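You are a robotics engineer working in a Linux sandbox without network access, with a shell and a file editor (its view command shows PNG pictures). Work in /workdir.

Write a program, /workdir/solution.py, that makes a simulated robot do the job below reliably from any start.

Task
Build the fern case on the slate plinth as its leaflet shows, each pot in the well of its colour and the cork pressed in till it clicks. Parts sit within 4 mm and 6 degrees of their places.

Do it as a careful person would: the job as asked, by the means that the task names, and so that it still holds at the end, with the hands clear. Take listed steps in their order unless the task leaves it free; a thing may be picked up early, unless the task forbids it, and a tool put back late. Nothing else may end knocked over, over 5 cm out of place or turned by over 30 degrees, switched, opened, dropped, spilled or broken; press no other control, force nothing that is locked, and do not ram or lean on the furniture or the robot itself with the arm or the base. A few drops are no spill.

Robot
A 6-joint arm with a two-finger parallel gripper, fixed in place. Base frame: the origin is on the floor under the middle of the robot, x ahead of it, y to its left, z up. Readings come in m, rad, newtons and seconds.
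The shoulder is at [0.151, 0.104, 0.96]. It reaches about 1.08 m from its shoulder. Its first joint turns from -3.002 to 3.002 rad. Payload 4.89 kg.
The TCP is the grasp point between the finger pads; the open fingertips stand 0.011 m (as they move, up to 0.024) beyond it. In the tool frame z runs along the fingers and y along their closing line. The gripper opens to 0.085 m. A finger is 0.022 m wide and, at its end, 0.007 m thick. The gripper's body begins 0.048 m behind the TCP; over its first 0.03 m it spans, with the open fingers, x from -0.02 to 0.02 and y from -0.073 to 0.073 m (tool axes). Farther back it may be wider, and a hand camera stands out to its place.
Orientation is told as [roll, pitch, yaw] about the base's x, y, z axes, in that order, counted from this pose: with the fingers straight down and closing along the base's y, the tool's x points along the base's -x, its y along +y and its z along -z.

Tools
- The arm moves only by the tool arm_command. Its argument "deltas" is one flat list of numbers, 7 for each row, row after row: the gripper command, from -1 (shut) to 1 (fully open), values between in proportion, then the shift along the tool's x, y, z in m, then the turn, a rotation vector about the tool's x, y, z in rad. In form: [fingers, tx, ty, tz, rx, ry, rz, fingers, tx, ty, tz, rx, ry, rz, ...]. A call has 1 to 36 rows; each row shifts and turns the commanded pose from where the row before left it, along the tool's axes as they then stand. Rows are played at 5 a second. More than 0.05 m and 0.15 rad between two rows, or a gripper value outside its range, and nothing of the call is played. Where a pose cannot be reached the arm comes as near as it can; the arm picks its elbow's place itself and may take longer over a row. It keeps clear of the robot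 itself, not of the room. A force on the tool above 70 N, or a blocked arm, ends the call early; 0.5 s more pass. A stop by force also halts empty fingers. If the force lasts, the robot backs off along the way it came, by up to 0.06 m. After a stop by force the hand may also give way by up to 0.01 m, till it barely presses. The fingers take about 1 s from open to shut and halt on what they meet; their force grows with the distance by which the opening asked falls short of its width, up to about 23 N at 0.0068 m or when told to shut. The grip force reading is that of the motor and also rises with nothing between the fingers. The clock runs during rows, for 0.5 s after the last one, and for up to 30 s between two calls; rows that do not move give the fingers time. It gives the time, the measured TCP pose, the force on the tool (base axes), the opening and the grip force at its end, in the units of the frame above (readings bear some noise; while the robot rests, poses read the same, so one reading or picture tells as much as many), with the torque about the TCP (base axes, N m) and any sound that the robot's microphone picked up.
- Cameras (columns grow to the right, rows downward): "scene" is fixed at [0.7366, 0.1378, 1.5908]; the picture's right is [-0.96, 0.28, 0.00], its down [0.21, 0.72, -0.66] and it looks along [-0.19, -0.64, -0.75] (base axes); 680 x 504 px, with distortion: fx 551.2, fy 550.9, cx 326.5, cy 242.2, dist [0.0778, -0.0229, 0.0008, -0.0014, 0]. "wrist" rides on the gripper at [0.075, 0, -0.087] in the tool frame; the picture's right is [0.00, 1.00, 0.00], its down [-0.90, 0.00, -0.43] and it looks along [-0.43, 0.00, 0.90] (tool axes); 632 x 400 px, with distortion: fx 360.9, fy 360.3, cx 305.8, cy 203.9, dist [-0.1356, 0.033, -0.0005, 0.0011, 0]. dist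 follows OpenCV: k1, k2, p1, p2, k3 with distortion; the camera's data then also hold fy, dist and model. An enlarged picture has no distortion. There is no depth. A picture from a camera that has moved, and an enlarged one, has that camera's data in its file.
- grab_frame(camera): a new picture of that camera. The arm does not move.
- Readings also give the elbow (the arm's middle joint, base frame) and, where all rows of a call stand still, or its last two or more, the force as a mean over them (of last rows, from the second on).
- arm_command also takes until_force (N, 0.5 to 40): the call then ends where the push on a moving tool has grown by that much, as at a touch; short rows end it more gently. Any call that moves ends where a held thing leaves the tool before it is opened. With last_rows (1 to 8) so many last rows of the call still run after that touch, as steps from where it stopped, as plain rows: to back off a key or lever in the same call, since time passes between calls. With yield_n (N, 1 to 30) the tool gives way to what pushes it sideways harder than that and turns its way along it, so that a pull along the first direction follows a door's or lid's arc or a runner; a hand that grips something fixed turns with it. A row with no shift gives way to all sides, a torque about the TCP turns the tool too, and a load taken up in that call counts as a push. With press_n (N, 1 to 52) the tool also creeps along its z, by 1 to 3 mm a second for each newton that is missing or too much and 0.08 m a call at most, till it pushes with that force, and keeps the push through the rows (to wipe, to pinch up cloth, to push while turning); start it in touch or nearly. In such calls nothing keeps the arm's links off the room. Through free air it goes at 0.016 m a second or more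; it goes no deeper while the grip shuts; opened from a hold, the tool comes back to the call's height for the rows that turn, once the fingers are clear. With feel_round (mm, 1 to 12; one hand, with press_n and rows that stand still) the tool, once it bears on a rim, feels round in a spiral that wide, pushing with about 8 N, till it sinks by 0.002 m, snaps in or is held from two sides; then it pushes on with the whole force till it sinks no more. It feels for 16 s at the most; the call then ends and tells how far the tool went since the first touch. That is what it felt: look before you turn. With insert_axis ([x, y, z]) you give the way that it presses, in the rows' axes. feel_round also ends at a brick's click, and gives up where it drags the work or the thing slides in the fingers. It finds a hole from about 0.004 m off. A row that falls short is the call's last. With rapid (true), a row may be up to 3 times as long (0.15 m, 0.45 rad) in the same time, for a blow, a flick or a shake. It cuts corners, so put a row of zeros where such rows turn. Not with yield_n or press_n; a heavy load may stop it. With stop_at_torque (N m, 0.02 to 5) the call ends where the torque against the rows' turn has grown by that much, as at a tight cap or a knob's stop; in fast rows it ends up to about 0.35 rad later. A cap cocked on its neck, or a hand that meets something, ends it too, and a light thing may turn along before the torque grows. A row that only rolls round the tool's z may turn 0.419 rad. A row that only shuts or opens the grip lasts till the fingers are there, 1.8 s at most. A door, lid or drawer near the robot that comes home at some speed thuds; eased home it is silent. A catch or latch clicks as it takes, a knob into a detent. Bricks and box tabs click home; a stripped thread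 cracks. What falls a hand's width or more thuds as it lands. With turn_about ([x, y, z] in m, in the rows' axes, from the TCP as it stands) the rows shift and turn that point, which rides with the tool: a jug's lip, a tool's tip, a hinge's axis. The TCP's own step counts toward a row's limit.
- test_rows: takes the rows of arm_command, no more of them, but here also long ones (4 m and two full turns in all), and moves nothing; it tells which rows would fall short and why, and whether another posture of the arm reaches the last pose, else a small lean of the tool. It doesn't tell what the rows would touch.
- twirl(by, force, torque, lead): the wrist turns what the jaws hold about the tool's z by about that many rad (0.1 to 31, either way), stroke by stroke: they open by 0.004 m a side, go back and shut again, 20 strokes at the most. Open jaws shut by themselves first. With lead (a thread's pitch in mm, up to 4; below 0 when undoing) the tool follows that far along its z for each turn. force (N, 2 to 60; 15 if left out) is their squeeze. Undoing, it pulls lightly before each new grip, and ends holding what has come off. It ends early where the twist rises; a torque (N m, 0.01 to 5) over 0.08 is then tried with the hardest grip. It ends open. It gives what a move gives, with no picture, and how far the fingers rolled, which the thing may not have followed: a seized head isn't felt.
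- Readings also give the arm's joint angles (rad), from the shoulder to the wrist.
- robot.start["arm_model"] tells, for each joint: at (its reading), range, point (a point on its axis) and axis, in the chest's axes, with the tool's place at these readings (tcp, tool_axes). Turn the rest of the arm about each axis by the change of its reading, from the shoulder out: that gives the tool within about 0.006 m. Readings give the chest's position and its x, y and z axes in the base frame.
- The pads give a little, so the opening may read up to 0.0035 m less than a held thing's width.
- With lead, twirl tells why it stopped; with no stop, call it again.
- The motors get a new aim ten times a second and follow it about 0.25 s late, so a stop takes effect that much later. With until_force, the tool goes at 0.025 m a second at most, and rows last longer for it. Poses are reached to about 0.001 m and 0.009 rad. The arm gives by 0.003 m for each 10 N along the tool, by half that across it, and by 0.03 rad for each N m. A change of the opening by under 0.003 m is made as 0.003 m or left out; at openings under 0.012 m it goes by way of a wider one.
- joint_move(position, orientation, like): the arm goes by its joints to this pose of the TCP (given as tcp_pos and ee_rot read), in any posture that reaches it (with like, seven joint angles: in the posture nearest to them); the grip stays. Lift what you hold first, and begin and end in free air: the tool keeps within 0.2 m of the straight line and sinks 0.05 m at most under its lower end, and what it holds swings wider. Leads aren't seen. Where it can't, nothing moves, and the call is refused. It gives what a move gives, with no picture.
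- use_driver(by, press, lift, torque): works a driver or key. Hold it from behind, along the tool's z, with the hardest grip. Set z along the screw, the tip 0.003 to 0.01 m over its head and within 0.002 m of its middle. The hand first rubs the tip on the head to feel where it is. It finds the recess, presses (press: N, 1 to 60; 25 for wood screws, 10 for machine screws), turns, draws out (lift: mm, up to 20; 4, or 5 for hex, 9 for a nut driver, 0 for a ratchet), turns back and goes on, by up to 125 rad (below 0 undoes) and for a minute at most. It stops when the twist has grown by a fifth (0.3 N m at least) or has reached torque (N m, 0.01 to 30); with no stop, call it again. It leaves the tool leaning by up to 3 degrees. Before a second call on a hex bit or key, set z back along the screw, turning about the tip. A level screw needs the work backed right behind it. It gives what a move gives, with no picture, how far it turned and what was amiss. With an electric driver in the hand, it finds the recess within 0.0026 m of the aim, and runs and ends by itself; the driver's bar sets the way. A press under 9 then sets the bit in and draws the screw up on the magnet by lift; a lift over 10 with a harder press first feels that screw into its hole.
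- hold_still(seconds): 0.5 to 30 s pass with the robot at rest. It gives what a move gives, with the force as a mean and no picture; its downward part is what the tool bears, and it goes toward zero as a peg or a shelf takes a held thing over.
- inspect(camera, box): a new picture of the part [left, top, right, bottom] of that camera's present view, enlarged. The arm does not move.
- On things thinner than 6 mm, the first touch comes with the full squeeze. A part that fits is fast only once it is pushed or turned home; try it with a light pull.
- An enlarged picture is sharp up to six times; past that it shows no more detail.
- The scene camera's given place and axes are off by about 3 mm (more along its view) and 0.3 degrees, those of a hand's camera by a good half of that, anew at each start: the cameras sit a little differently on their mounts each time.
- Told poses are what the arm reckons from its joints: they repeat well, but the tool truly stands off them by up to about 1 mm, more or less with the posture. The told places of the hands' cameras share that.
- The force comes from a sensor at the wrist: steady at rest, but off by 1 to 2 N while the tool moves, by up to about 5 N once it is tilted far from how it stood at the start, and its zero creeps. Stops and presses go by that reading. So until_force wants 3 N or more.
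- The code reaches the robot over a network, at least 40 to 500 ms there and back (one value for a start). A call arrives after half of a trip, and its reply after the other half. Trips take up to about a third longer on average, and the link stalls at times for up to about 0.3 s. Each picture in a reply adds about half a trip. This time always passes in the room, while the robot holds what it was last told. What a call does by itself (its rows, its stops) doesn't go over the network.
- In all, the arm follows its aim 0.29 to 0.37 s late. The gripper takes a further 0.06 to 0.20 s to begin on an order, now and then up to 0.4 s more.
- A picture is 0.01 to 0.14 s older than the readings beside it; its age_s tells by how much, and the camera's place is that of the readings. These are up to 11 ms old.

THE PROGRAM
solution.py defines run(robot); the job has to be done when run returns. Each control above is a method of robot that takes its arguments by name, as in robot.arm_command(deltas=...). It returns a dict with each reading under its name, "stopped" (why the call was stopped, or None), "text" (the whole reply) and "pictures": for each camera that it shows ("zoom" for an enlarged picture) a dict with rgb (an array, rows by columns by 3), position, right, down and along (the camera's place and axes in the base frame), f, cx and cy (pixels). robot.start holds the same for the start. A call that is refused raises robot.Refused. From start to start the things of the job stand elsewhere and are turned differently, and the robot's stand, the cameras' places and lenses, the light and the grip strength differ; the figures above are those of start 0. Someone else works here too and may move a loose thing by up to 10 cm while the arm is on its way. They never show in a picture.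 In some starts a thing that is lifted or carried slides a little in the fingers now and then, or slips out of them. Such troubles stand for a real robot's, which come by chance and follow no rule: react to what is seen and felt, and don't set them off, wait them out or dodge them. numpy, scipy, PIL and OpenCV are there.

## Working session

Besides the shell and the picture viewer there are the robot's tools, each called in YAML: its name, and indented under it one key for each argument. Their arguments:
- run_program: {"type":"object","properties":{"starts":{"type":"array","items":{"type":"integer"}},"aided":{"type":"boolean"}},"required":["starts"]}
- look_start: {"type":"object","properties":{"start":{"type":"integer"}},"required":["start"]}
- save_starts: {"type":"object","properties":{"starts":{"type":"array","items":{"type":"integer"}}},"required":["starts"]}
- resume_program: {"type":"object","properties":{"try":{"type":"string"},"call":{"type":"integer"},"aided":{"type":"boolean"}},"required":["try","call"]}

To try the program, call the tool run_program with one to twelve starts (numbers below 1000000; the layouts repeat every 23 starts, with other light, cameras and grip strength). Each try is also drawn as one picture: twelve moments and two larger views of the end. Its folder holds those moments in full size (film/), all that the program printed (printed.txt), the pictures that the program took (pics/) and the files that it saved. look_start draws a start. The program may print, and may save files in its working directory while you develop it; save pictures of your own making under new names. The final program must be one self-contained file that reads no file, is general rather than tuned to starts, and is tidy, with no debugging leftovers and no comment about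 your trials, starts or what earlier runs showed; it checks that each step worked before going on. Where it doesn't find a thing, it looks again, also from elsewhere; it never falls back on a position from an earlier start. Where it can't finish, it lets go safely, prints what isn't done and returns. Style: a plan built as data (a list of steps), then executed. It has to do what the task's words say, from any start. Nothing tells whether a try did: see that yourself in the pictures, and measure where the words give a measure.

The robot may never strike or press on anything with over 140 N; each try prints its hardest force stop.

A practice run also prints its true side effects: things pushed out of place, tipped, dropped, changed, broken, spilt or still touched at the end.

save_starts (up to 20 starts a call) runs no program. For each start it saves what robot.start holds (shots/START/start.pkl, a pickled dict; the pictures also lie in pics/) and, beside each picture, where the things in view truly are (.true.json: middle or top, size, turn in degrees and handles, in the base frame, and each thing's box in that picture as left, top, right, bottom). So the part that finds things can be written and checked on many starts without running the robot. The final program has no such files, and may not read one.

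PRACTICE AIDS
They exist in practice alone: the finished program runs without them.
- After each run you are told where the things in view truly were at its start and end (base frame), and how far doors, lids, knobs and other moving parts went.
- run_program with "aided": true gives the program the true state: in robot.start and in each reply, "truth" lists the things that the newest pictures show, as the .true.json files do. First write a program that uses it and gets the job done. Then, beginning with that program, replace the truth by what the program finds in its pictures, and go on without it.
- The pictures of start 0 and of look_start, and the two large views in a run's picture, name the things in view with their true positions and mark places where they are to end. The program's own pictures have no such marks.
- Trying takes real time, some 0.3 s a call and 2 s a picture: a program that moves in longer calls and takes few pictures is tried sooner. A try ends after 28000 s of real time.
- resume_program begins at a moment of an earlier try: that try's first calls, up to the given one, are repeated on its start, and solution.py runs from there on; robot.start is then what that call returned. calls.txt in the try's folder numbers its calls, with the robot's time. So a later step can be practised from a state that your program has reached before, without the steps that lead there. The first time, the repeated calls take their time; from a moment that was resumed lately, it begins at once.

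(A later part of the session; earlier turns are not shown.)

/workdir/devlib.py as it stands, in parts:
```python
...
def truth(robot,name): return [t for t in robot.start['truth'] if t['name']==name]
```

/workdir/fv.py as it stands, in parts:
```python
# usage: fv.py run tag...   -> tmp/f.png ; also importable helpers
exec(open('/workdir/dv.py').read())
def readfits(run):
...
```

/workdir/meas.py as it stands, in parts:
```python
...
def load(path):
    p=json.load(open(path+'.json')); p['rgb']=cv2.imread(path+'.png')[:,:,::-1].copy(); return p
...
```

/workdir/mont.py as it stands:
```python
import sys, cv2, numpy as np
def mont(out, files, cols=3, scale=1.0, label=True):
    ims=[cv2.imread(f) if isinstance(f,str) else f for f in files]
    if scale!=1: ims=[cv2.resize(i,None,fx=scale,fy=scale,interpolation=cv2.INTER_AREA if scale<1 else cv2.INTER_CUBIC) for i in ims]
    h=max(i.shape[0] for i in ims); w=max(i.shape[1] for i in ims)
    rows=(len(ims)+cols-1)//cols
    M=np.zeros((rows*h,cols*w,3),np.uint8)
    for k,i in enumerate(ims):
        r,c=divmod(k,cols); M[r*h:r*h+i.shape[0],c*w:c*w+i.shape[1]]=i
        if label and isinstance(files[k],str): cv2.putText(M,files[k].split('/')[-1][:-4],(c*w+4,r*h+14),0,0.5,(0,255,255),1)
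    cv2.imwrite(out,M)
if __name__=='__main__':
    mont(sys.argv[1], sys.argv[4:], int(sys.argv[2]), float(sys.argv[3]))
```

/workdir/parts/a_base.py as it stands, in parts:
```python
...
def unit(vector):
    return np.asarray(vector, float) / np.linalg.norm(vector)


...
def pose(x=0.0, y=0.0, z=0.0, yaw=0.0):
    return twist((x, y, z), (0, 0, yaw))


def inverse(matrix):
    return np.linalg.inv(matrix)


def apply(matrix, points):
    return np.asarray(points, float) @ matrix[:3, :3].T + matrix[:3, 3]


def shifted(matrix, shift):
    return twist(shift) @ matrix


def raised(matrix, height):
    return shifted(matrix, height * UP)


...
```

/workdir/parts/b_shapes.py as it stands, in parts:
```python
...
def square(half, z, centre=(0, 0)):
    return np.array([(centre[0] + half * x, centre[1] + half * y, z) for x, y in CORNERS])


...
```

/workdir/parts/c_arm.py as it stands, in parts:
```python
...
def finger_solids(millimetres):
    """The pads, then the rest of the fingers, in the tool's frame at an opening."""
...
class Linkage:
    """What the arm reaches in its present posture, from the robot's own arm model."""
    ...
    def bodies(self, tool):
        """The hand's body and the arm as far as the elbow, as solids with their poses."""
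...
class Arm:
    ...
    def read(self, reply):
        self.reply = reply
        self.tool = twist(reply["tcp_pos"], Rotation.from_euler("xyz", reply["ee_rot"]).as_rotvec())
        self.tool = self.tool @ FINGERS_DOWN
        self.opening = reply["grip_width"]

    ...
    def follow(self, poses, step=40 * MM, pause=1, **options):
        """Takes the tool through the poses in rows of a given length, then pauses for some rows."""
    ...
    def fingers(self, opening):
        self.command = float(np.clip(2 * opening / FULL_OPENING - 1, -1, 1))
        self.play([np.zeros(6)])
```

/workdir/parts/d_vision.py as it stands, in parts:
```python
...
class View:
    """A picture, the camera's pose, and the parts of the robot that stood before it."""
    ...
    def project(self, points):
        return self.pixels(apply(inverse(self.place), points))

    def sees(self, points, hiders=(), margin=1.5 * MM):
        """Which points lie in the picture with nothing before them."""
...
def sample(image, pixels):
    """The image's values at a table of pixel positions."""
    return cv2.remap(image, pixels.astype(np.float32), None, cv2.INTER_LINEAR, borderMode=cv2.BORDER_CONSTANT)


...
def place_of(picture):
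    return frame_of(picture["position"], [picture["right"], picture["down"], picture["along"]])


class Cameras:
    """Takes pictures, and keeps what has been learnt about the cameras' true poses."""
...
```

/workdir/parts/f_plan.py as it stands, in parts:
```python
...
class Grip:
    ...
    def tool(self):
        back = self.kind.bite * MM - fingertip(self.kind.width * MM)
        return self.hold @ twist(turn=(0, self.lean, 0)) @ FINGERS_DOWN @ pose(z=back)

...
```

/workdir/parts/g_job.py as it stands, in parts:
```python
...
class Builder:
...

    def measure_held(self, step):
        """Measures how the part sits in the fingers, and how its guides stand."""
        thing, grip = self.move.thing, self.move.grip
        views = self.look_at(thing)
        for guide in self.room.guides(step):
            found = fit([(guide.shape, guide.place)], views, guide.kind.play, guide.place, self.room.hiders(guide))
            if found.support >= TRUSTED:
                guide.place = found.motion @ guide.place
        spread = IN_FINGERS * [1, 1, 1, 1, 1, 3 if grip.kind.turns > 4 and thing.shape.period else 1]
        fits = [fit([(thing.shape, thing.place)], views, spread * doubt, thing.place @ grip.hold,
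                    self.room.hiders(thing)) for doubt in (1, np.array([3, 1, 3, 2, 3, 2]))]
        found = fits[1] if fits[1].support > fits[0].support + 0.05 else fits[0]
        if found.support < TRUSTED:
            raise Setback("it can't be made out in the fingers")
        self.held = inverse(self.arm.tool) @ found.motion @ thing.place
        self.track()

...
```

```bash
cd /workdir && awk '/carry_out left pane/{f=1} f' runs/012_start10/log.txt | grep -E "= measure_held|= line_up|until|POST x1" | sed 's/{.until.*} t/t/; s/stopped in row/STOP/; s/: the force.*//; s/measure_held//' | cut -c1-150 | head -44; for r in runs/012*; do echo $r $(grep -c "> line_up" $r/log.txt) $(grep -c "> measure_held" $r/log.txt) $(awk '/carry_out/{n=$3 $4 $5; f=1} /= measure_held/{x=substr($4,2)+0; z=$6+0; ry=$9+0; if(f&&(x*x>4||z*z>6||ry*ry>2)){print n, $4,$6,$9; f=0}}' $r/log.txt); done
```

```text
 c169 arm n8 t265 p[0.7687, -0.2391, 0.8515] r[0.001, -0.003, -0.693] F[0.2, 0.5, 0.0] T[-0.08, 0.05, 0.01] w0.0148  
   fit125  POST x1 v[173, 174] (-0.01 -0.00 -0.01 | -0.03 0.02 0.03) sup 0.71 n 166
   fit126  POST x1 v[173, 174] (-0.00 -0.01 -0.00 | -0.02 0.00 0.10) sup 0.82 n 111
  =  grip (-1.87 -0.59 1.87 | -0.00 0.06 -0.11) goal (-1.32 -0.50 137.92 | 0.23 -0.07 -0.57)
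 c175 arm n2 t274 p[0.6538, -0.4529, 0.9864] r[0.005, 0.0, -1.283] F[0.3, 0.0, -0.3] T[-0.01, 0.08, 0.01] w0.0032  
   fit131  POST x1 v[176, 177] (-0.01 -0.01 -0.02 | -0.02 0.02 -0.03) sup 0.75 n 171
   fit132  POST x1 v[176, 177] (-0.00 -0.01 -0.00 | -0.02 0.00 0.06) sup 0.76 n 83
  =  grip (-1.85 -0.62 2.50 | 0.01 -0.34 -0.11) goal (-0.66 0.35 115.45 | 0.25 -0.39 -0.04)
 c178 arm n6 t277 p[0.6538, -0.4537, 0.9863] r[0.005, 0.011, -1.283] F[0.3, 0.3, -0.4] T[-0.07, 0.07, 0.0] w0.0032  
   fit137  POST x1 v[179, 180] (-0.01 -0.00 -0.02 | -0.01 0.01 -0.02) sup 0.76 n 170
   fit138  POST x1 v[179, 180] (-0.00 -0.01 -0.00 | -0.01 -0.02 0.07) sup 0.77 n 84
  =  grip (-1.98 -0.56 2.95 | 0.02 -0.31 -0.09) goal (-0.85 0.22 115.33 | 0.23 0.24 -0.06)
  = line_up [  0.32   0.37 115.55]
 c181 arm n30 t285 p[0.6545, -0.4531, 0.8746] r[0.005, 0.007, -1.285] F[-0.1, -0.1, 0.4] T[-0.12, 0.0, 0.01] w0.0032 STOP 30
   fit143  POST x1 v[183, 184] (0.01 0.01 -0.01 | -0.07 0.06 -0.28) sup 0.72 n 169
   fit144  POST x1 v[183, 184] (0.00 0.01 -0.00 | -0.01 0.03 0.16) sup 0.79 n 97
  =  grip (-1.96 -0.59 2.50 | 0.03 -0.16 -0.12) goal (-0.59 -0.67 123.28 | -0.44 0.07 0.39)
 c185 arm n2 t290 p[0.654, -0.4533, 0.986] r[0.002, 0.0, -1.284] F[0.3, 0.2, -0.8] T[-0.04, 0.08, 0.02] w0.0032  
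   fit149  POST x1 v[186, 187] (0.01 0.02 -0.00 | -0.01 0.00 -0.15) sup 0.76 n 171
   fit150  POST x1 v[186, 187] (-0.00 0.00 -0.00 | -0.01 -0.01 0.13) sup 0.77 n 83
  =  grip (-2.00 -0.61 2.73 | 0.02 -0.33 -0.12) goal (0.03 -0.02 115.40 | 0.02 -0.32 -0.12)
 c188 arm n6 t293 p[0.6537, -0.454, 0.9859] r[0.009, 0.009, -1.285] F[0.2, -0.3, -0.3] T[0.03, 0.04, 0.02] w0.0032  
   fit155  POST x1 v[189, 190] (0.03 0.01 -0.00 | -0.01 -0.01 -0.05) sup 0.75 n 171
   fit156  POST x1 v[189, 190] (0.00 0.00 -0.00 | 0.01 0.03 0.04) sup 0.76 n 84
  =  grip (-2.10 -0.54 2.96 | 0.00 -0.42 -0.07) goal (-0.07 0.05 115.20 | 0.35 0.01 -0.08)
 c191 arm n6 t296 p[0.6535, -0.4539, 0.9856] r[0.005, 0.005, -1.283] F[0.4, 0.2, -0.4] T[-0.03, 0.07, 0.0] w0.0032  
   fit161  POST x1 v[192, 193] (0.02 0.02 -0.01 | 0.00 -0.01 -0.00) sup 0.74 n 170
   fit162  POST x1 v[192, 193] (-0.00 0.00 -0.00 | -0.00 -0.01 0.01) sup 0.79 n 83
  =  grip (-2.10 -0.58 3.04 | 0.01 -0.48 -0.07) goal (0.06 -0.15 114.95 | 0.17 -0.19 -0.00)
  = line_up [3.0000e-01 9.0000e-02 1.1512e+02]
 c194 arm n30 t304 p[0.654, -0.4525, 0.8743] r[0.005, 0.001, -1.283] F[0.5, -0.2, 1.4] T[-0.09, 0.05, 0.02] w0.0032 STOP 30
   fit167  POST x1 v[196, 197] (0.01 -0.01 -0.02 | 0.03 -0.06 0.22) sup 0.70 n 171
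   fit168  POST x1 v[196, 197] (0.01 0.04 -0.00 | -0.12 0.02 0.33) sup 0.77 n 96
  =  grip (-2.19 -0.56 2.27 | 0.06 0.05 -0.08) goal (-0.25 -0.35 123.16 | -0.00 0.83 -0.01)
 c198 arm n2 t310 p[0.6542, -0.4541, 0.9866] r[-0.003, 0.007, -1.283] F[0.1, 0.4, -0.4] T[-0.06, 0.04, 0.03] w0.0032  
   fit173  POST x1 v[199, 200] (-0.01 0.00 -0.00 | 0.01 -0.00 0.01) sup 0.76 n 172
   fit174  POST x1 v[199, 200] (0.00 0.03 -0.00 | 0.01 -0.04 0.19) sup 0.78 n 87
  =  grip (-2.03 -0.58 2.85 | 0.02 -0.42 -0.07) goal (0.64 -0.61 116.13 | -0.28 -0.11 0.01)
  = line_up [  0.75   0.33 116.24]
 c201 arm n31 t318 p[0.6541, -0.4541, 0.8744] r[-0.003, 0.0, -1.283] F[0.4, 0.6, 0.2] T[-0.05, 0.07, 0.0] w0.0032 STOP 31
   fit179  POST x1 v[203, 204] (0.00 0.00 -0.01 | -0.04 0.03 -0.21) sup 0.70 n 173
   fit180  POST x1 v[203, 204] (-0.00 0.03 0.00 | 0.00 -0.15 -0.16) sup 0.79 n 103
  =  grip (-2.22 -0.58 3.13 | 0.02 -0.44 -0.09) goal (1.33 -0.60 124.28 | -0.29 -0.42 -0.03)
 c205 arm n2 t323 p[0.6539, -0.4535, 0.9856] r[0.008, 0.005, -1.283] F[0.1, 0.2, -0.1] T[-0.04, 0.04, 0.01] w0.0032  
runs/012_start10 12 32 leftpane (-1.85 2.50 -0.34
runs/012_start11 14 35 leftpane (-1.49 -19.75 -0.11 rightpane (-2.01 -0.11 0.03 roof (0.27 -3.63 0.24
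runs/012_start25 14 44 backpane (1.76 -2.59 0.12
runs/012_start5 14 42
runs/012_start6 14 43 mosspot (-1.25 0.13 -4.60
runs/012_start7 14 37
runs/012_start8 14 40
runs/012_start9 1 2
```

```bash
cd /workdir && cp solution.py tmp/sol_aided.py && cat > solution.py <<'E'
import sys, glob, pickle
for _f in sorted(glob.glob('/workdir/parts/[a-z]_*.py')): exec(compile(open(_f).read(),_f,'exec'))
def run(robot):
    arm=Arm(robot); cam=Cameras(arm); L=arm.linkage; data=[]
    eye,along=cam.scene[:3,3],cam.scene[:3,2]
    focus=eye+along*(L.base[2]-.2-eye[2])/along[2]; a=math.atan2(*(focus-L.base)[1::-1])
    arm.fingers(0.02); arm.follow([raised(arm.tool,L.base[2]+.2-arm.tool[2,3])])
    for r,az in ((.48,.45),(.48,.15),(.48,-.15),(.68,-.15),(.68,.15),(.68,.45)):
        T=shifted(pose(yaw=a+az)@pose(r,0,.2),L.base)@FINGERS_DOWN
        arm.follow([T]); r=robot.grab_frame(camera='wrist'); p=r['pictures']['wrist']
        data.append(('wrist',p,place_of(p)@inverse(cam.told_mount),arm.opening,r['truth']))
    r=robot.grab_frame(camera='scene'); data.append(('scene',r['pictures']['scene'],data[-1][2],arm.opening,r['truth']))
    pickle.dump(dict(data=data,start=robot.start),open('survey.pkl','wb'))
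E
```

```text
(no output)
```

run_program:
  starts: [23,24,48,26,27,28,29,30,31,32,33,34]
  aided: true

```text
start 23: the program ran to its end; ended at 23 s after 15 calls; force stops 0; side effects: none; picture: runs/013_start23/film.png
truly, at the start (base frame, m): slate plinth middle [0.641, -0.497, 0.755], turned 73.0 degrees; fern pot middle [0.314, -0.705, 0.778], turned -166.0 degrees; nerve plant pot middle [0.223, -0.572, 0.778], turned 168.0 degrees; moss pot middle [0.384, -0.801, 0.769], turned 151.0 degrees; corner post middle [0.704, -0.194, 0.819], turned -58.0 degrees; corner post middle [0.662, -0.22, 0.819], turned -148.0 degrees; corner post middle [0.619, -0.247, 0.819], turned -148.0 degrees; corner post middle [0.577, -0.273, 0.819], turned 122.0 degrees; clear pane middle [0.835, -0.252, 0.803], turned -49.0 degrees; clear pane middle [0.802, -0.281, 0.803], turned -49.0 degrees; clear pane middle [0.769, -0.311, 0.803], turned -49.0 degrees; clear pane middle [0.736, -0.34, 0.803], turned -49.0 degrees; oak frame middle [0.385, -0.539, 0.748], turned -136.0 degrees; glazed roof middle [0.516, -0.716, 0.78], turned -150.0 degrees; vent cork middle [0.352, -0.875, 0.753], turned -35.0 degrees; post holder middle [0.641, -0.233, 0.753], turned -148.0 degrees
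truly, at the end (base frame, m): slate plinth middle [0.641, -0.497, 0.755], turned 73.0 degrees; corner post middle [0.704, -0.194, 0.819], turned -58.0 degrees; corner post middle [0.662, -0.22, 0.819], turned -148.0 degrees; corner post middle [0.619, -0.247, 0.819], turned -148.0 degrees; corner post middle [0.577, -0.273, 0.819], turned 122.0 degrees; clear pane middle [0.835, -0.252, 0.803], turned -49.0 degrees; clear pane middle [0.802, -0.281, 0.803], turned -49.0 degrees; clear pane middle [0.769, -0.311, 0.803], turned -49.0 degrees; clear pane middle [0.736, -0.34, 0.803], turned -49.0 degrees; oak frame middle [0.385, -0.539, 0.748], turned -136.0 degrees; glazed roof middle [0.516, -0.716, 0.78], turned -150.0 degrees; post holder middle [0.641, -0.233, 0.753], turned -148.0 degrees; pane holder middle [0.786, -0.296, 0.753], turned -139.0 degrees

start 24: the program ran to its end; ended at 16 s after 15 calls; force stops 0; side effects: none; picture: runs/013_start24/film.png
truly, at the start (base frame, m): slate plinth middle [0.639, -0.291, 0.755], turned 63.0 degrees; fern pot middle [0.772, -0.365, 0.778], turned 139.0 degrees; nerve plant pot middle [0.357, -0.51, 0.778], turned -74.0 degrees; moss pot middle [0.329, -0.604, 0.769], turned -177.0 degrees; corner post middle [0.834, -0.059, 0.819], turned -49.0 degrees; corner post middle [0.796, -0.092, 0.819], turned -139.0 degrees; corner post middle [0.758, -0.125, 0.819], turned -139.0 degrees; corner post middle [0.721, -0.158, 0.819], turned 131.0 degrees; clear pane middle [0.92, -0.171, 0.803], turned -53.0 degrees; clear pane middle [0.885, -0.198, 0.803], turned -53.0 degrees; clear pane middle [0.85, -0.225, 0.803], turned -53.0 degrees; clear pane middle [0.815, -0.252, 0.803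], turned -53.0 degrees; oak frame middle [0.441, -0.423, 0.748], turned 128.0 degrees; glazed roof middle [0.615, -0.567, 0.78], turned -68.0 degrees; vent cork middle [0.481, -0.707, 0.753], turned -71.0 degrees; post holder middle [0.777, -0.108, 0.753], turned -139.0 degrees
truly, at the end (base frame, m): slate plinth middle [0.639, -0.291, 0.755], turned 63.0 degrees; fern pot middle [0.772, -0.365, 0.778], turned 139.0 degrees; nerve plant pot middle [0.357, -0.51, 0.778], turned -74.0 degrees; moss pot middle [0.329, -0.604, 0.769], turned -177.0 degrees; corner post middle [0.834, -0.059, 0.819], turned -49.0 degrees; corner post middle [0.796, -0.092, 0.819], turned -139.0 degrees; corner post middle [0.758, -0.125, 0.819], turned -139.0 degrees; corner post middle [0.721, -0.158, 0.819], turned 131.0 degrees; clear pane middle [0.92, -0.171, 0.803], turned -53.0 degrees; clear pane middle [0.885, -0.198, 0.803], turned -53.0 degrees; clear pane middle [0.85, -0.225, 0.803], turned -53.0 degrees; clear pane middle [0.815, -0.252, 0.803], turned -53.0 degrees; oak frame middle [0.441, -0.423, 0.748], turned 128.0 degrees; glazed roof middle [0.615, -0.567, 0.78], turned -68.0 degrees; vent cork middle [0.481, -0.707, 0.753], turned -71.0 degrees; post holder middle [0.777, -0.108, 0.753], turned -139.0 degrees

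start 48: the program ran to its end; ended at 19 s after 15 calls; force stops 0; side effects: none; picture: runs/013_start48/film.png
truly, at the start (base frame, m): slate plinth middle [0.723, -0.488, 0.755], turned 57.0 degrees; fern pot middle [0.27, -0.66, 0.778], turned -141.0 degrees; nerve plant pot middle [0.384, -0.805, 0.778], turned 74.0 degrees; moss pot middle [0.437, -0.743, 0.769], turned -163.0 degrees; corner post middle [0.747, -0.238, 0.819], turned -45.0 degrees; corner post middle [0.711, -0.274, 0.819], turned -135.0 degrees; corner post middle [0.676, -0.309, 0.819], turned -135.0 degrees; corner post middle [0.64, -0.344, 0.819], turned 135.0 degrees; clear pane middle [0.937, -0.272, 0.803], turned -29.0 degrees; clear pane middle [0.915, -0.31, 0.803], turned -29.0 degrees; clear pane middle [0.894, -0.349, 0.803], turned -29.0 degrees; clear pane middle [0.872, -0.387, 0.803], turned -29.0 degrees; oak frame middle [0.405, -0.538, 0.748], turned 112.0 degrees; glazed roof middle [0.562, -0.678, 0.78], turned -133.0 degrees; vent cork middle [0.587, -0.831, 0.753], turned 77.0 degrees
truly, at the end (base frame, m): slate plinth middle [0.723, -0.488, 0.755], turned 57.0 degrees; fern pot middle [0.27, -0.66, 0.778], turned -141.0 degrees; nerve plant pot middle [0.384, -0.805, 0.778], turned 74.0 degrees; moss pot middle [0.437, -0.743, 0.769], turned -163.0 degrees; corner post middle [0.747, -0.238, 0.819], turned -45.0 degrees; corner post middle [0.711, -0.274, 0.819], turned -135.0 degrees; corner post middle [0.676, -0.309, 0.819], turned -135.0 degrees; corner post middle [0.64, -0.344, 0.819], turned 135.0 degrees; clear pane middle [0.937, -0.272, 0.803], turned -29.0 degrees; clear pane middle [0.915, -0.31, 0.803], turned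 -29.0 degrees; clear pane middle [0.894, -0.349, 0.803], turned -29.0 degrees; clear pane middle [0.872, -0.387, 0.803], turned -29.0 degrees; oak frame middle [0.405, -0.538, 0.748], turned 112.0 degrees; glazed roof middle [0.562, -0.678, 0.78], turned -133.0 degrees; vent cork middle [0.587, -0.831, 0.753], turned 77.0 degrees; post holder middle [0.694, -0.291, 0.753], turned -135.0 degrees

start 26: the program ran to its end; ended at 21 s after 15 calls; force stops 0; side effects: none; picture: runs/013_start26/film.png
truly, at the start (base frame, m): slate plinth middle [0.616, -0.348, 0.755], turned 153.0 degrees; fern pot middle [0.391, -0.694, 0.778], turned 91.0 degrees; nerve plant pot middle [0.305, -0.521, 0.778], turned 43.0 degrees; moss pot middle [0.219, -0.595, 0.769], turned -85.0 degrees; corner post middle [0.689, -0.058, 0.819], turned -50.0 degrees; corner post middle [0.651, -0.091, 0.819], turned -140.0 degrees; corner post middle [0.613, -0.123, 0.819], turned -140.0 degrees; corner post middle [0.574, -0.155, 0.819], turned 130.0 degrees; clear pane middle [0.805, -0.147, 0.803], turned -45.0 degrees; clear pane middle [0.774, -0.178, 0.803], turned -45.0 degrees; clear pane middle [0.742, -0.209, 0.803], turned -45.0 degrees; clear pane middle [0.711, -0.24, 0.803], turned -45.0 degrees; oak frame middle [0.367, -0.38, 0.748], turned -136.0 degrees; glazed roof middle [0.492, -0.528, 0.78], turned -141.0 degrees; vent cork middle [0.579, -0.702, 0.753], turned 13.0 degrees
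truly, at the end (base frame, m): slate plinth middle [0.616, -0.348, 0.755], turned 153.0 degrees; fern pot middle [0.391, -0.694, 0.778], turned 91.0 degrees; nerve plant pot middle [0.305, -0.521, 0.778], turned 43.0 degrees; moss pot middle [0.219, -0.595, 0.769], turned -85.0 degrees; corner post middle [0.689, -0.058, 0.819], turned -50.0 degrees; corner post middle [0.651, -0.091, 0.819], turned -140.0 degrees; corner post middle [0.613, -0.123, 0.819], turned -140.0 degrees; corner post middle [0.574, -0.155, 0.819], turned 130.0 degrees; clear pane middle [0.805, -0.147, 0.803], turned -45.0 degrees; clear pane middle [0.774, -0.178, 0.803], turned -45.0 degrees; clear pane middle [0.742, -0.209, 0.803], turned -45.0 degrees; clear pane middle [0.711, -0.24, 0.803], turned -45.0 degrees; oak frame middle [0.367, -0.38, 0.748], turned -136.0 degrees; glazed roof middle [0.492, -0.528, 0.78], turned -141.0 degrees; vent cork middle [0.579, -0.702, 0.753], turned 13.0 degrees; fern case leaflet middle [0.799, -0.551, 0.873], turned -126.0 degrees

start 27: the program ran to its end; ended at 16 s after 15 calls; force stops 0; side effects: none; picture: runs/013_start27/film.png
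truly, at the start (base frame, m): slate plinth middle [0.494, -0.384, 0.755], turned -40.0 degrees; fern pot middle [0.229, -0.679, 0.778], turned 128.0 degrees; nerve plant pot middle [0.147, -0.637, 0.778], turned 152.0 degrees; moss pot middle [0.598, -0.541, 0.769], turned -4.0 degrees; corner post middle [0.705, -0.151, 0.819], turned -45.0 degrees; corner post middle [0.67, -0.186, 0.819], turned -135.0 degrees; corner post middle [0.635, -0.222, 0.819], turned -135.0 degrees; corner post middle [0.6, -0.257, 0.819], turned 135.0 degrees; clear pane middle [0.878, -0.308, 0.803], turned -62.0 degrees; clear pane middle [0.84, -0.329, 0.803], turned -62.0 degrees; clear pane middle [0.801, -0.35, 0.803], turned -62.0 degrees; clear pane middle [0.762, -0.371, 0.803], turned -62.0 degrees; oak frame middle [0.365, -0.556, 0.748], turned -107.0 degrees; glazed roof middle [0.433, -0.899, 0.78], turned 22.0 degrees; vent cork middle [0.518, -0.682, 0.753], turned -82.0 degrees; post holder middle [0.653, -0.204, 0.753], turned -135.0 degrees
truly, at the end (base frame, m): slate plinth middle [0.494, -0.384, 0.755], turned -40.0 degrees; fern pot middle [0.229, -0.679, 0.778], turned 128.0 degrees; nerve plant pot middle [0.147, -0.637, 0.778], turned 152.0 degrees; moss pot middle [0.598, -0.541, 0.769], turned -4.0 degrees; corner post middle [0.705, -0.151, 0.819], turned -45.0 degrees; corner post middle [0.67, -0.186, 0.819], turned -135.0 degrees; corner post middle [0.635, -0.222, 0.819], turned -135.0 degrees; corner post middle [0.6, -0.257, 0.819], turned 135.0 degrees; clear pane middle [0.878, -0.308, 0.803], turned -62.0 degrees; clear pane middle [0.84, -0.329, 0.803], turned -62.0 degrees; clear pane middle [0.801, -0.35, 0.803], turned -62.0 degrees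; clear pane middle [0.762, -0.371, 0.803], turned -62.0 degrees; oak frame middle [0.365, -0.556, 0.748], turned -107.0 degrees; glazed roof middle [0.433, -0.899, 0.78], turned 22.0 degrees; vent cork middle [0.518, -0.682, 0.753], turned -82.0 degrees; post holder middle [0.653, -0.204, 0.753], turned -135.0 degrees

start 28: the program ran to its end; ended at 21 s after 15 calls; force stops 0; side effects: none; picture: runs/013_start28/film.png
truly, at the start (base frame, m): slate plinth middle [0.578, -0.498, 0.755], turned -144.0 degrees; fern pot middle [0.251, -0.683, 0.778], turned -4.0 degrees; nerve plant pot middle [0.505, -0.915, 0.778], turned 38.0 degrees; moss pot middle [0.318, -0.875, 0.769], turned 13.0 degrees; corner post middle [0.722, -0.202, 0.819], turned -55.0 degrees; corner post middle [0.681, -0.231, 0.819], turned -145.0 degrees; corner post middle [0.64, -0.259, 0.819], turned -145.0 degrees; corner post middle [0.598, -0.287, 0.819], turned 125.0 degrees; clear pane middle [0.824, -0.343, 0.803], turned -31.0 degrees; clear pane middle [0.802, -0.38, 0.803], turned -31.0 degrees; clear pane middle [0.779, -0.418, 0.803], turned -31.0 degrees; clear pane middle [0.757, -0.456, 0.803], turned -31.0 degrees; oak frame middle [0.327, -0.55, 0.748], turned -129.0 degrees; glazed roof middle [0.474, -0.702, 0.78], turned -112.0 degrees; vent cork middle [0.657, -0.617, 0.753], turned -138.0 degrees
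truly, at the end (base frame, m): slate plinth middle [0.578, -0.498, 0.755], turned -144.0 degrees; fern pot middle [0.251, -0.683, 0.778], turned -4.0 degrees; nerve plant pot middle [0.505, -0.915, 0.778], turned 38.0 degrees; moss pot middle [0.318, -0.875, 0.769], turned 13.0 degrees; corner post middle [0.722, -0.202, 0.819], turned -55.0 degrees; corner post middle [0.681, -0.231, 0.819], turned -145.0 degrees; corner post middle [0.64, -0.259, 0.819], turned -145.0 degrees; corner post middle [0.598, -0.287, 0.819], turned 125.0 degrees; clear pane middle [0.824, -0.343, 0.803], turned -31.0 degrees; clear pane middle [0.802, -0.38, 0.803], turned -31.0 degrees; clear pane middle [0.779, -0.418, 0.803], turned -31.0 degrees; clear pane middle [0.757, -0.456, 0.803], turned -31.0 degrees; oak frame middle [0.327, -0.55, 0.748], turned -129.0 degrees; glazed roof middle [0.474, -0.702, 0.78], turned -112.0 degrees; vent cork middle [0.657, -0.617, 0.753], turned -138.0 degrees; post holder middle [0.66, -0.245, 0.753], turned -145.0 degrees

start 29: the program ran to its end; ended at 19 s after 15 calls; force stops 0; side effects: none; picture: runs/013_start29/film.png
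truly, at the start (base frame, m): slate plinth middle [0.65, -0.497, 0.755], turned 150.0 degrees; fern pot middle [0.488, -0.394, 0.778], turned -97.0 degrees; nerve plant pot middle [0.237, -0.68, 0.778], turned -170.0 degrees; moss pot middle [0.552, -0.764, 0.769], turned 97.0 degrees; corner post middle [0.653, -0.177, 0.819], turned -33.0 degrees; corner post middle [0.626, -0.218, 0.819], turned -123.0 degrees; corner post middle [0.598, -0.26, 0.819], turned -123.0 degrees; corner post middle [0.571, -0.302, 0.819], turned 147.0 degrees; clear pane middle [0.835, -0.277, 0.803], turned -39.0 degrees; clear pane middle [0.808, -0.311, 0.803], turned -39.0 degrees; clear pane middle [0.78, -0.345, 0.803], turned -39.0 degrees; clear pane middle [0.752, -0.379, 0.803], turned -39.0 degrees; oak frame middle [0.342, -0.531, 0.748], turned -88.0 degrees; glazed roof middle [0.485, -0.66, 0.78], turned -137.0 degrees; vent cork middle [0.395, -0.722, 0.753], turned -102.0 degrees; post holder middle [0.612, -0.239, 0.753], turned -123.0 degrees
truly, at the end (base frame, m): slate plinth middle [0.65, -0.497, 0.755], turned 150.0 degrees; fern pot middle [0.488, -0.394, 0.778], turned -97.0 degrees; nerve plant pot middle [0.237, -0.68, 0.778], turned -170.0 degrees; moss pot middle [0.552, -0.764, 0.769], turned 97.0 degrees; corner post middle [0.653, -0.177, 0.819], turned -33.0 degrees; corner post middle [0.626, -0.218, 0.819], turned -123.0 degrees; corner post middle [0.598, -0.26, 0.819], turned -123.0 degrees; corner post middle [0.571, -0.302, 0.819], turned 147.0 degrees; clear pane middle [0.835, -0.277, 0.803], turned -39.0 degrees; clear pane middle [0.808, -0.311, 0.803], turned -39.0 degrees; clear pane middle [0.78, -0.345, 0.803], turned -39.0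 degrees; clear pane middle [0.752, -0.379, 0.803], turned -39.0 degrees; oak frame middle [0.342, -0.531, 0.748], turned -88.0 degrees; glazed roof middle [0.485, -0.66, 0.78], turned -137.0 degrees; vent cork middle [0.395, -0.722, 0.753], turned -102.0 degrees; post holder middle [0.612, -0.239, 0.753], turned -123.0 degrees

start 30: the program ran to its end; ended at 20 s after 15 calls; force stops 0; side effects: none; picture: runs/013_start30/film.png
truly, at the start (base frame, m): slate plinth middle [0.593, -0.381, 0.755], turned 32.0 degrees; fern pot middle [0.457, -0.676, 0.778], turned 156.0 degrees; nerve plant pot middle [0.425, -0.754, 0.778], turned -3.0 degrees; moss pot middle [0.618, -0.797, 0.769], turned 141.0 degrees; corner post middle [0.777, -0.15, 0.819], turned -45.0 degrees; corner post middle [0.741, -0.185, 0.819], turned -135.0 degrees; corner post middle [0.706, -0.22, 0.819], turned -135.0 degrees; corner post middle [0.67, -0.255, 0.819], turned 135.0 degrees; clear pane middle [0.933, -0.334, 0.803], turned -83.0 degrees; clear pane middle [0.889, -0.339, 0.803], turned -83.0 degrees; clear pane middle [0.845, -0.345, 0.803], turned -83.0 degrees; clear pane middle [0.802, -0.35, 0.803], turned -83.0 degrees; oak frame middle [0.393, -0.543, 0.748], turned 144.0 degrees; glazed roof middle [0.512, -0.884, 0.78], turned 28.0 degrees; vent cork middle [0.307, -0.659, 0.753], turned -62.0 degrees
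truly, at the end (base frame, m): slate plinth middle [0.593, -0.381, 0.755], turned 32.0 degrees; fern pot middle [0.457, -0.676, 0.778], turned 156.0 degrees; moss pot middle [0.618, -0.797, 0.769], turned 141.0 degrees; corner post middle [0.777, -0.15, 0.819], turned -45.0 degrees; corner post middle [0.741, -0.185, 0.819], turned -135.0 degrees; corner post middle [0.706, -0.22, 0.819], turned -135.0 degrees; corner post middle [0.67, -0.255, 0.819], turned 135.0 degrees; clear pane middle [0.933, -0.334, 0.803], turned -83.0 degrees; clear pane middle [0.889, -0.339, 0.803], turned -83.0 degrees; clear pane middle [0.845, -0.345, 0.803], turned -83.0 degrees; clear pane middle [0.802, -0.35, 0.803], turned -83.0 degrees; oak frame middle [0.393, -0.543, 0.748], turned 144.0 degrees; glazed roof middle [0.512, -0.884, 0.78], turned 28.0 degrees; post holder middle [0.723, -0.202, 0.753], turned -135.0 degrees

start 31: the program ran to its end; ended at 15 s after 15 calls; force stops 0; side effects: none; picture: runs/013_start31/film.png
truly, at the start (base frame, m): slate plinth middle [0.725, -0.372, 0.755], turned 129.0 degrees; fern pot middle [0.395, -0.562, 0.778], turned -146.0 degrees; nerve plant pot middle [0.529, -0.22, 0.778], turned 160.0 degrees; moss pot middle [0.407, -0.639, 0.769], turned -123.0 degrees; corner post middle [0.751, -0.09, 0.819], turned -45.0 degrees; corner post middle [0.715, -0.126, 0.819], turned -135.0 degrees; corner post middle [0.68, -0.161, 0.819], turned -135.0 degrees; corner post middle [0.645, -0.196, 0.819], turned 135.0 degrees; clear pane middle [0.919, -0.147, 0.803], turned -60.0 degrees; clear pane middle [0.881, -0.169, 0.803], turned -60.0 degrees; clear pane middle [0.843, -0.192, 0.803], turned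 -60.0 degrees; clear pane middle [0.805, -0.214, 0.803], turned -60.0 degrees; oak frame middle [0.428, -0.386, 0.748], turned -136.0 degrees; glazed roof middle [0.549, -0.557, 0.78], turned -134.0 degrees; vent cork middle [0.589, -0.717, 0.753], turned 157.0 degrees; post holder middle [0.698, -0.143, 0.753], turned -135.0 degrees
truly, at the end (base frame, m): slate plinth middle [0.725, -0.372, 0.755], turned 129.0 degrees; fern pot middle [0.395, -0.562, 0.778], turned -146.0 degrees; nerve plant pot middle [0.529, -0.22, 0.778], turned 160.0 degrees; moss pot middle [0.407, -0.639, 0.769], turned -123.0 degrees; corner post middle [0.751, -0.09, 0.819], turned -45.0 degrees; corner post middle [0.715, -0.126, 0.819], turned -135.0 degrees; corner post middle [0.68, -0.161, 0.819], turned -135.0 degrees; corner post middle [0.645, -0.196, 0.819], turned 135.0 degrees; clear pane middle [0.919, -0.147, 0.803], turned -60.0 degrees; clear pane middle [0.881, -0.169, 0.803], turned -60.0 degrees; clear pane middle [0.843, -0.192, 0.803], turned -60.0 degrees; clear pane middle [0.805, -0.214, 0.803], turned -60.0 degrees; oak frame middle [0.428, -0.386, 0.748], turned -136.0 degrees; glazed roof middle [0.549, -0.557, 0.78], turned -134.0 degrees; vent cork middle [0.589, -0.717, 0.753], turned 157.0 degrees; post holder middle [0.698, -0.143, 0.753], turned -135.0 degrees

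start 32: the program ran to its end; ended at 23 s after 15 calls; force stops 0; side effects: none; picture: runs/013_start32/film.png
truly, at the start (base frame, m): slate plinth middle [0.624, -0.423, 0.755], turned -137.0 degrees; fern pot middle [0.619, -0.78, 0.778], turned -100.0 degrees; nerve plant pot middle [0.258, -0.562, 0.778], turned 177.0 degrees; moss pot middle [0.438, -0.759, 0.769], turned -37.0 degrees; corner post middle [0.674, -0.126, 0.819], turned -42.0 degrees; corner post middle [0.641, -0.163, 0.819], turned -132.0 degrees; corner post middle [0.607, -0.2, 0.819], turned -132.0 degrees; corner post middle [0.574, -0.238, 0.819], turned 138.0 degrees; clear pane middle [0.875, -0.248, 0.803], turned -55.0 degrees; clear pane middle [0.839, -0.273, 0.803], turned -55.0 degrees; clear pane middle [0.803, -0.298, 0.803], turned -55.0 degrees; clear pane middle [0.767, -0.323, 0.803], turned -55.0 degrees; oak frame middle [0.397, -0.494, 0.748], turned -136.0 degrees; glazed roof middle [0.501, -0.644, 0.78], turned -142.0 degrees; vent cork middle [0.203, -0.585, 0.753], turned -139.0 degrees
truly, at the end (base frame, m): slate plinth middle [0.624, -0.423, 0.755], turned -137.0 degrees; fern pot middle [0.619, -0.78, 0.778], turned -100.0 degrees; nerve plant pot middle [0.258, -0.562, 0.778], turned 177.0 degrees; corner post middle [0.674, -0.126, 0.819], turned -42.0 degrees; corner post middle [0.641, -0.163, 0.819], turned -132.0 degrees; corner post middle [0.607, -0.2, 0.819], turned -132.0 degrees; corner post middle [0.574, -0.238, 0.819], turned 138.0 degrees; clear pane middle [0.875, -0.248, 0.803], turned -55.0 degrees; clear pane middle [0.839, -0.273, 0.803], turned -55.0 degrees; clear pane middle [0.803, -0.298, 0.803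], turned -55.0 degrees; clear pane middle [0.767, -0.323, 0.803], turned -55.0 degrees; oak frame middle [0.397, -0.494, 0.748], turned -136.0 degrees; glazed roof middle [0.501, -0.644, 0.78], turned -142.0 degrees; vent cork middle [0.203, -0.585, 0.753], turned -139.0 degrees; post holder middle [0.624, -0.182, 0.753], turned -132.0 degrees; pane holder middle [0.821, -0.286, 0.753], turned -145.0 degrees

start 33: the program ran to its end; ended at 21 s after 15 calls; force stops 0; side effects: none; picture: runs/013_start33/film.png
truly, at the start (base frame, m): slate plinth middle [0.596, -0.47, 0.755], turned -163.0 degrees; fern pot middle [0.203, -0.554, 0.778], turned 76.0 degrees; nerve plant pot middle [0.479, -0.299, 0.778], turned -164.0 degrees; moss pot middle [0.389, -0.748, 0.769], turned -150.0 degrees; corner post middle [0.704, -0.105, 0.819], turned -39.0 degrees; corner post middle [0.672, -0.144, 0.819], turned -129.0 degrees; corner post middle [0.641, -0.183, 0.819], turned -129.0 degrees; corner post middle [0.61, -0.222, 0.819], turned 141.0 degrees; clear pane middle [0.797, -0.205, 0.803], turned -40.0 degrees; clear pane middle [0.769, -0.239, 0.803], turned -40.0 degrees; clear pane middle [0.741, -0.272, 0.803], turned -40.0 degrees; clear pane middle [0.712, -0.306, 0.803], turned -40.0 degrees; oak frame middle [0.357, -0.531, 0.748], turned -133.0 degrees; glazed roof middle [0.48, -0.656, 0.78], turned -123.0 degrees; vent cork middle [0.259, -0.701, 0.753], turned -119.0 degrees; post holder middle [0.657, -0.163, 0.753], turned -129.0 degrees
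truly, at the end (base frame, m): slate plinth middle [0.596, -0.47, 0.755], turned -163.0 degrees; fern pot middle [0.203, -0.554, 0.778], turned 76.0 degrees; nerve plant pot middle [0.479, -0.299, 0.778], turned -164.0 degrees; moss pot middle [0.389, -0.748, 0.769], turned -150.0 degrees; corner post middle [0.704, -0.105, 0.819], turned -39.0 degrees; corner post middle [0.672, -0.144, 0.819], turned -129.0 degrees; corner post middle [0.641, -0.183, 0.819], turned -129.0 degrees; corner post middle [0.61, -0.222, 0.819], turned 141.0 degrees; clear pane middle [0.797, -0.205, 0.803], turned -40.0 degrees; clear pane middle [0.769, -0.239, 0.803], turned -40.0 degrees; clear pane middle [0.741, -0.272, 0.803], turned -40.0 degrees; clear pane middle [0.712, -0.306, 0.803], turned -40.0 degrees; oak frame middle [0.357, -0.531, 0.748], turned -133.0 degrees; glazed roof middle [0.48, -0.656, 0.78], turned -123.0 degrees; vent cork middle [0.259, -0.701, 0.753], turned -119.0 degrees; pane holder middle [0.755, -0.255, 0.753], turned -130.0 degrees

start 34: the program ran to its end; ended at 16 s after 15 calls; force stops 0; side effects: none; picture: runs/013_start34/film.png
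truly, at the start (base frame, m): slate plinth middle [0.712, -0.447, 0.755], turned 41.0 degrees; fern pot middle [0.45, -0.762, 0.778], turned 82.0 degrees; nerve plant pot middle [0.587, -0.287, 0.778], turned -136.0 degrees; moss pot middle [0.298, -0.653, 0.769], turned 83.0 degrees; corner post middle [0.771, -0.096, 0.819], turned -62.0 degrees; corner post middle [0.727, -0.12, 0.819], turned -152.0 degrees; corner post middle [0.683, -0.144, 0.819], turned -152.0 degrees; corner post middle [0.639, -0.168, 0.819], turned 118.0 degrees; clear pane middle [0.929, -0.205, 0.803], turned -43.0 degrees; clear pane middle [0.899, -0.237, 0.803], turned -43.0 degrees; clear pane middle [0.869, -0.269, 0.803], turned -43.0 degrees; clear pane middle [0.839, -0.301, 0.803], turned -43.0 degrees; oak frame middle [0.427, -0.406, 0.748], turned -130.0 degrees; glazed roof middle [0.532, -0.609, 0.78], turned -174.0 degrees; vent cork middle [0.611, -0.346, 0.753], turned 35.0 degrees; post holder middle [0.705, -0.132, 0.753], turned -152.0 degrees
truly, at the end (base frame, m): slate plinth middle [0.712, -0.447, 0.755], turned 41.0 degrees; fern pot middle [0.45, -0.762, 0.778], turned 82.0 degrees; nerve plant pot middle [0.587, -0.287, 0.778], turned -136.0 degrees; moss pot middle [0.298, -0.653, 0.769], turned 83.0 degrees; corner post middle [0.771, -0.096, 0.819], turned -62.0 degrees; corner post middle [0.727, -0.12, 0.819], turned -152.0 degrees; corner post middle [0.683, -0.144, 0.819], turned -152.0 degrees; corner post middle [0.639, -0.168, 0.819], turned 118.0 degrees; clear pane middle [0.929, -0.205, 0.803], turned -43.0 degrees; clear pane middle [0.899, -0.237, 0.803], turned -43.0 degrees; clear pane middle [0.869, -0.269, 0.803], turned -43.0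 degrees; clear pane middle [0.839, -0.301, 0.803], turned -43.0 degrees; oak frame middle [0.427, -0.406, 0.748], turned -130.0 degrees; glazed roof middle [0.532, -0.609, 0.78], turned -174.0 degrees; vent cork middle [0.611, -0.346, 0.753], turned 35.0 degrees; post holder middle [0.705, -0.132, 0.753], turned -152.0 degrees
```

```bash
cd /workdir && cp tmp/sol_aided.py solution.py && cat > sv.py <<'E'
# dev: survey datasets (runs/013_*)
exec(open('/workdir/dv.py').read())
STARTS=[23,24,48,26,27,28,29,30,31,32,33,34]
def survey(s):
    d=pickle.load(open(f'/workdir/runs/013_start{s}/survey.pkl','rb')); L=Linkage(d['start']); vs=[]; truth=[]
    for cam,p,tool,op,tr in d['data']:
        hid=[(x,tool) for x in finger_solids(round(op/MM))]
        vs.append(View(p,place_of(p),hid+(L.bodies(tool) if cam=='scene' else [])))
        for t in tr+d['start']['truth']:
            if not any(t['name']==u['name'] and np.linalg.norm(np.subtract(t['centre'],u['centre']))<.01 for u in truth): truth.append(t)
    return vs,truth,L
E
python3 - <<'E'
exec(open('/workdir/sv.py').read())
vs,tr,L=survey(30)
mont('/workdir/tmp/f.png',[v.image[:,:,::-1].astype(np.uint8) for v in vs[:6]],3,0.85)
print([t for t in tr if 'leaf' in t['name']])
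E
```

```text
[]
```

View /workdir/tmp/f.png

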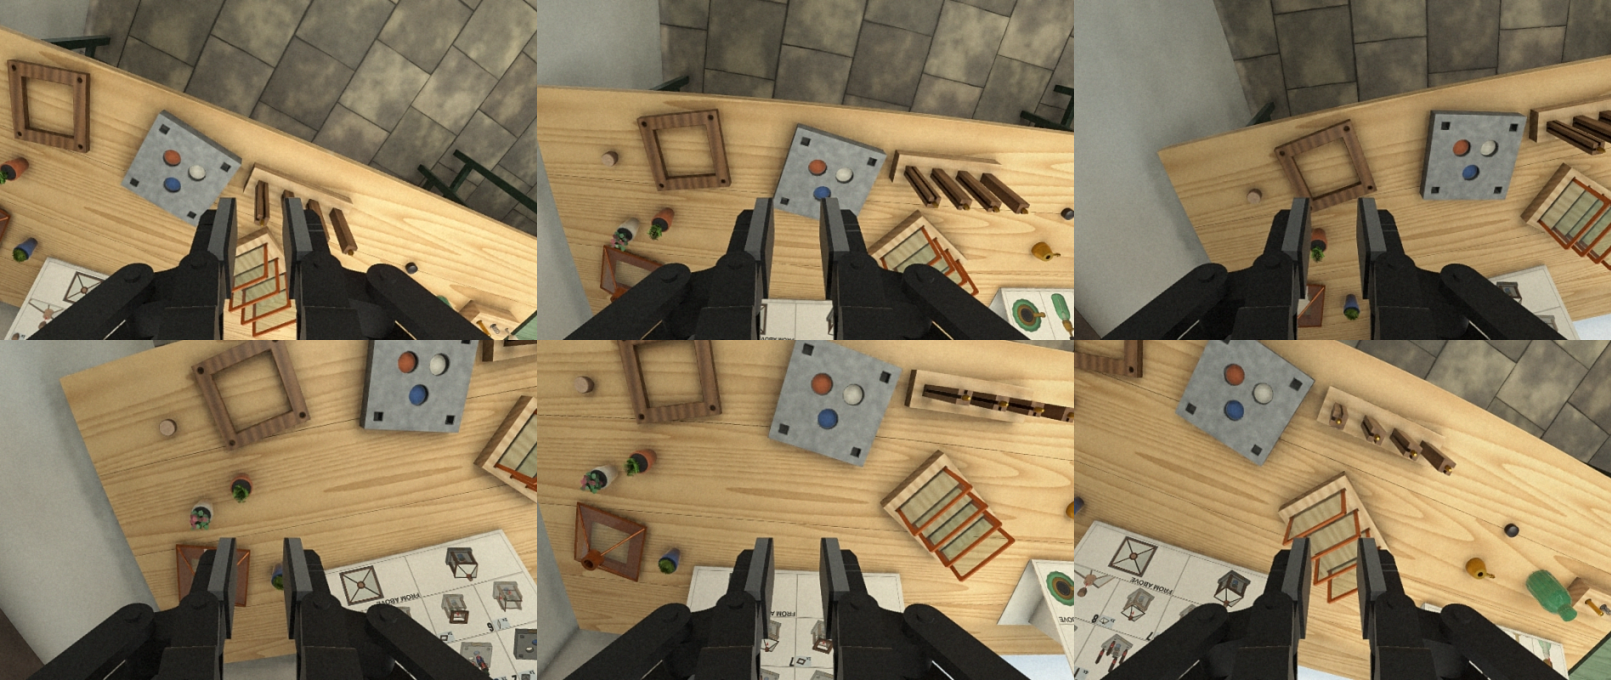

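```bash
cd /workdir && cat > tmp/c1.py <<'E'
exec(open('/workdir/sv.py').read())
def tints(image):
    r,g,b=np.moveaxis(np.log(cv2.GaussianBlur(image,(0,0),.7)+8),2,0)
    t=np.dstack([g,r-g,b-g])
    pine=t[(t[...,1]>.05)&(t[...,1]<.35)&(t[...,2]<-.2)&(t[...,2]>-.65)&(t[...,0]>4.4)]
    return t-np.median(pine,axis=0),np.median(pine,axis=0)
def grid(x,y,z): return np.array(list(itertools.product(x,y,z)),float)
M={'slate':('slate plinth',np.vstack([square(70,30.5),grid([-60,60],[-20,0,20],[30.5]),grid([-20,0,20],[-60,60],[30.5])])),
'frame':('oak frame',np.vstack([grid([-60,60],[-30,0,30],[16]),grid([-30,0,30],[-60,60],[16])])),
'post':('corner post',grid([0],[0],[40,60,80,100])),
'roof':('glazed roof',np.vstack([grid([-58,58],[-30,0,30],[10]),grid([-30,0,30],[-58,58],[10])])),
'pane':('clear pane',grid([-30,0,30],[0],[106.5])),
'cork':('vent cork',grid([0],[0],[14,20,25])),
'fern':('fern pot',grid([0],[0],[55,62])),'moss':('moss pot',grid([0],[0],[48])),'nerve':('nerve plant pot',grid([0],[0],[58,64])),
'terra':('fern pot',None),'white':('nerve plant pot',None),'blue':('moss pot',None),
'wterra':('slate plinth',grid([-25],[21],[21])),'wwhite':('slate plinth',grid([25],[21],[21])),'wblue':('slate plinth',grid([0],[-25],[21])),
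'pine':('oak frame',grid([-20,0,20],[-20,0,20],[0])),'leaf':('fern case leaflet',grid([-100,0,100],[0],[130]))}
S={k:[] for k in M}; B=[]
for s in STARTS:
    vs,tr,L=survey(s)
    for v in vs:
        t,base=tints(v.image); B.append(base)
        for k,(name,pts) in M.items():
            for o in tr:
                if o['name']!=name: continue
                P=pose(*o['centre'][:2],o['foot_top_z'][0],o['yaw']*DEG)
                if pts is None:
                    w=unit((v.eye-P[:3,3])*[1,1,0])
                    if unit(v.eye-P[:3,3])[2]>.9: continue
                    q=np.array([P[:3,3]+w*.017+[0,0,h] for h in (.02,.03)])
                else: q=apply(P,pts*MM)
                q=q[v.sees(q,margin=.004)]
                if len(q): S[k]+=list(sample(t,v.project(q)[None])[0])
np.set_printoptions(precision=2,suppress=True)
print('base',np.percentile(B,[0,50,100],axis=0).T.tolist())
for k,a in S.items():
    if a: print('%7s'%k,len(a),*np.percentile(a,[10,50,90],axis=0).T)
E
python3 tmp/c1.py | cut -c1-250
```

```text
base [[4.704128742218018, 5.043156862258911, 5.287421226501465], [0.13396024703979492, 0.19291114807128906, 0.2414865493774414], [-0.4034557342529297, -0.3056730031967163, -0.2374882698059082]]
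  slate 1032 [-0.23 -0.07  0.05] [-0.2  -0.19 -0.18] [0.29 0.3  0.31]
  frame 734 [-0.67 -0.53 -0.36] [0.04 0.09 0.11] [-0.01  0.04  0.1 ]
   post 924 [-1.49 -0.93 -0.56] [0.07 0.13 0.19] [-0.15 -0.07  0.01]
   roof 630 [-0.82 -0.57 -0.3 ] [0.12 0.2  0.28] [-0.12  0.01  0.11]
   pane 501 [-0.65 -0.27 -0.04] [0.02 0.22 0.41] [-0.33 -0.14  0.01]
   cork 144 [-0.37 -0.09  0.01] [-0.02 -0.01  0.01] [0.1  0.13 0.14]
   fern 89 [-1.38 -0.74 -0.35] [-0.49 -0.43 -0.31] [-0.62 -0.44 -0.29]
   moss 42 [-1.04 -0.85 -0.65] [-0.37 -0.35 -0.32] [-0.62 -0.52 -0.39]
  nerve 92 [-1.23 -0.69 -0.39] [-0.47 -0.06  0.21] [-0.05  0.12  0.3 ]
  terra 80 [-0.96 -0.72 -0.57] [0.3  0.34 0.37] [-0.14 -0.09 -0.03]
  white 57 [-0.36 -0.15  0.04] [-0.13 -0.08 -0.04] [0.08 0.16 0.21]
   blue 74 [-0.95 -0.73 -0.61] [-0.34 -0.23 -0.1 ] [0.35 0.54 0.63]
 wterra 65 [-0.72 -0.55 -0.39] [0.23 0.34 0.36] [-0.05 -0.01  0.07]
 wwhite 75 [-0.04  0.16  0.3 ] [-0.18 -0.17 -0.15] [0.24 0.26 0.27]
  wblue 66 [-0.73 -0.55 -0.39] [-0.49 -0.47 -0.4 ] [0.63 0.7  0.72]
   pine 572 [-0.14 -0.01  0.08] [-0.01  0.    0.03] [-0.04 -0.01  0.02]
   leaf 11 [0.12 0.24 0.39] [-0.18 -0.16 -0.16] [0.25 0.26 0.27]
```

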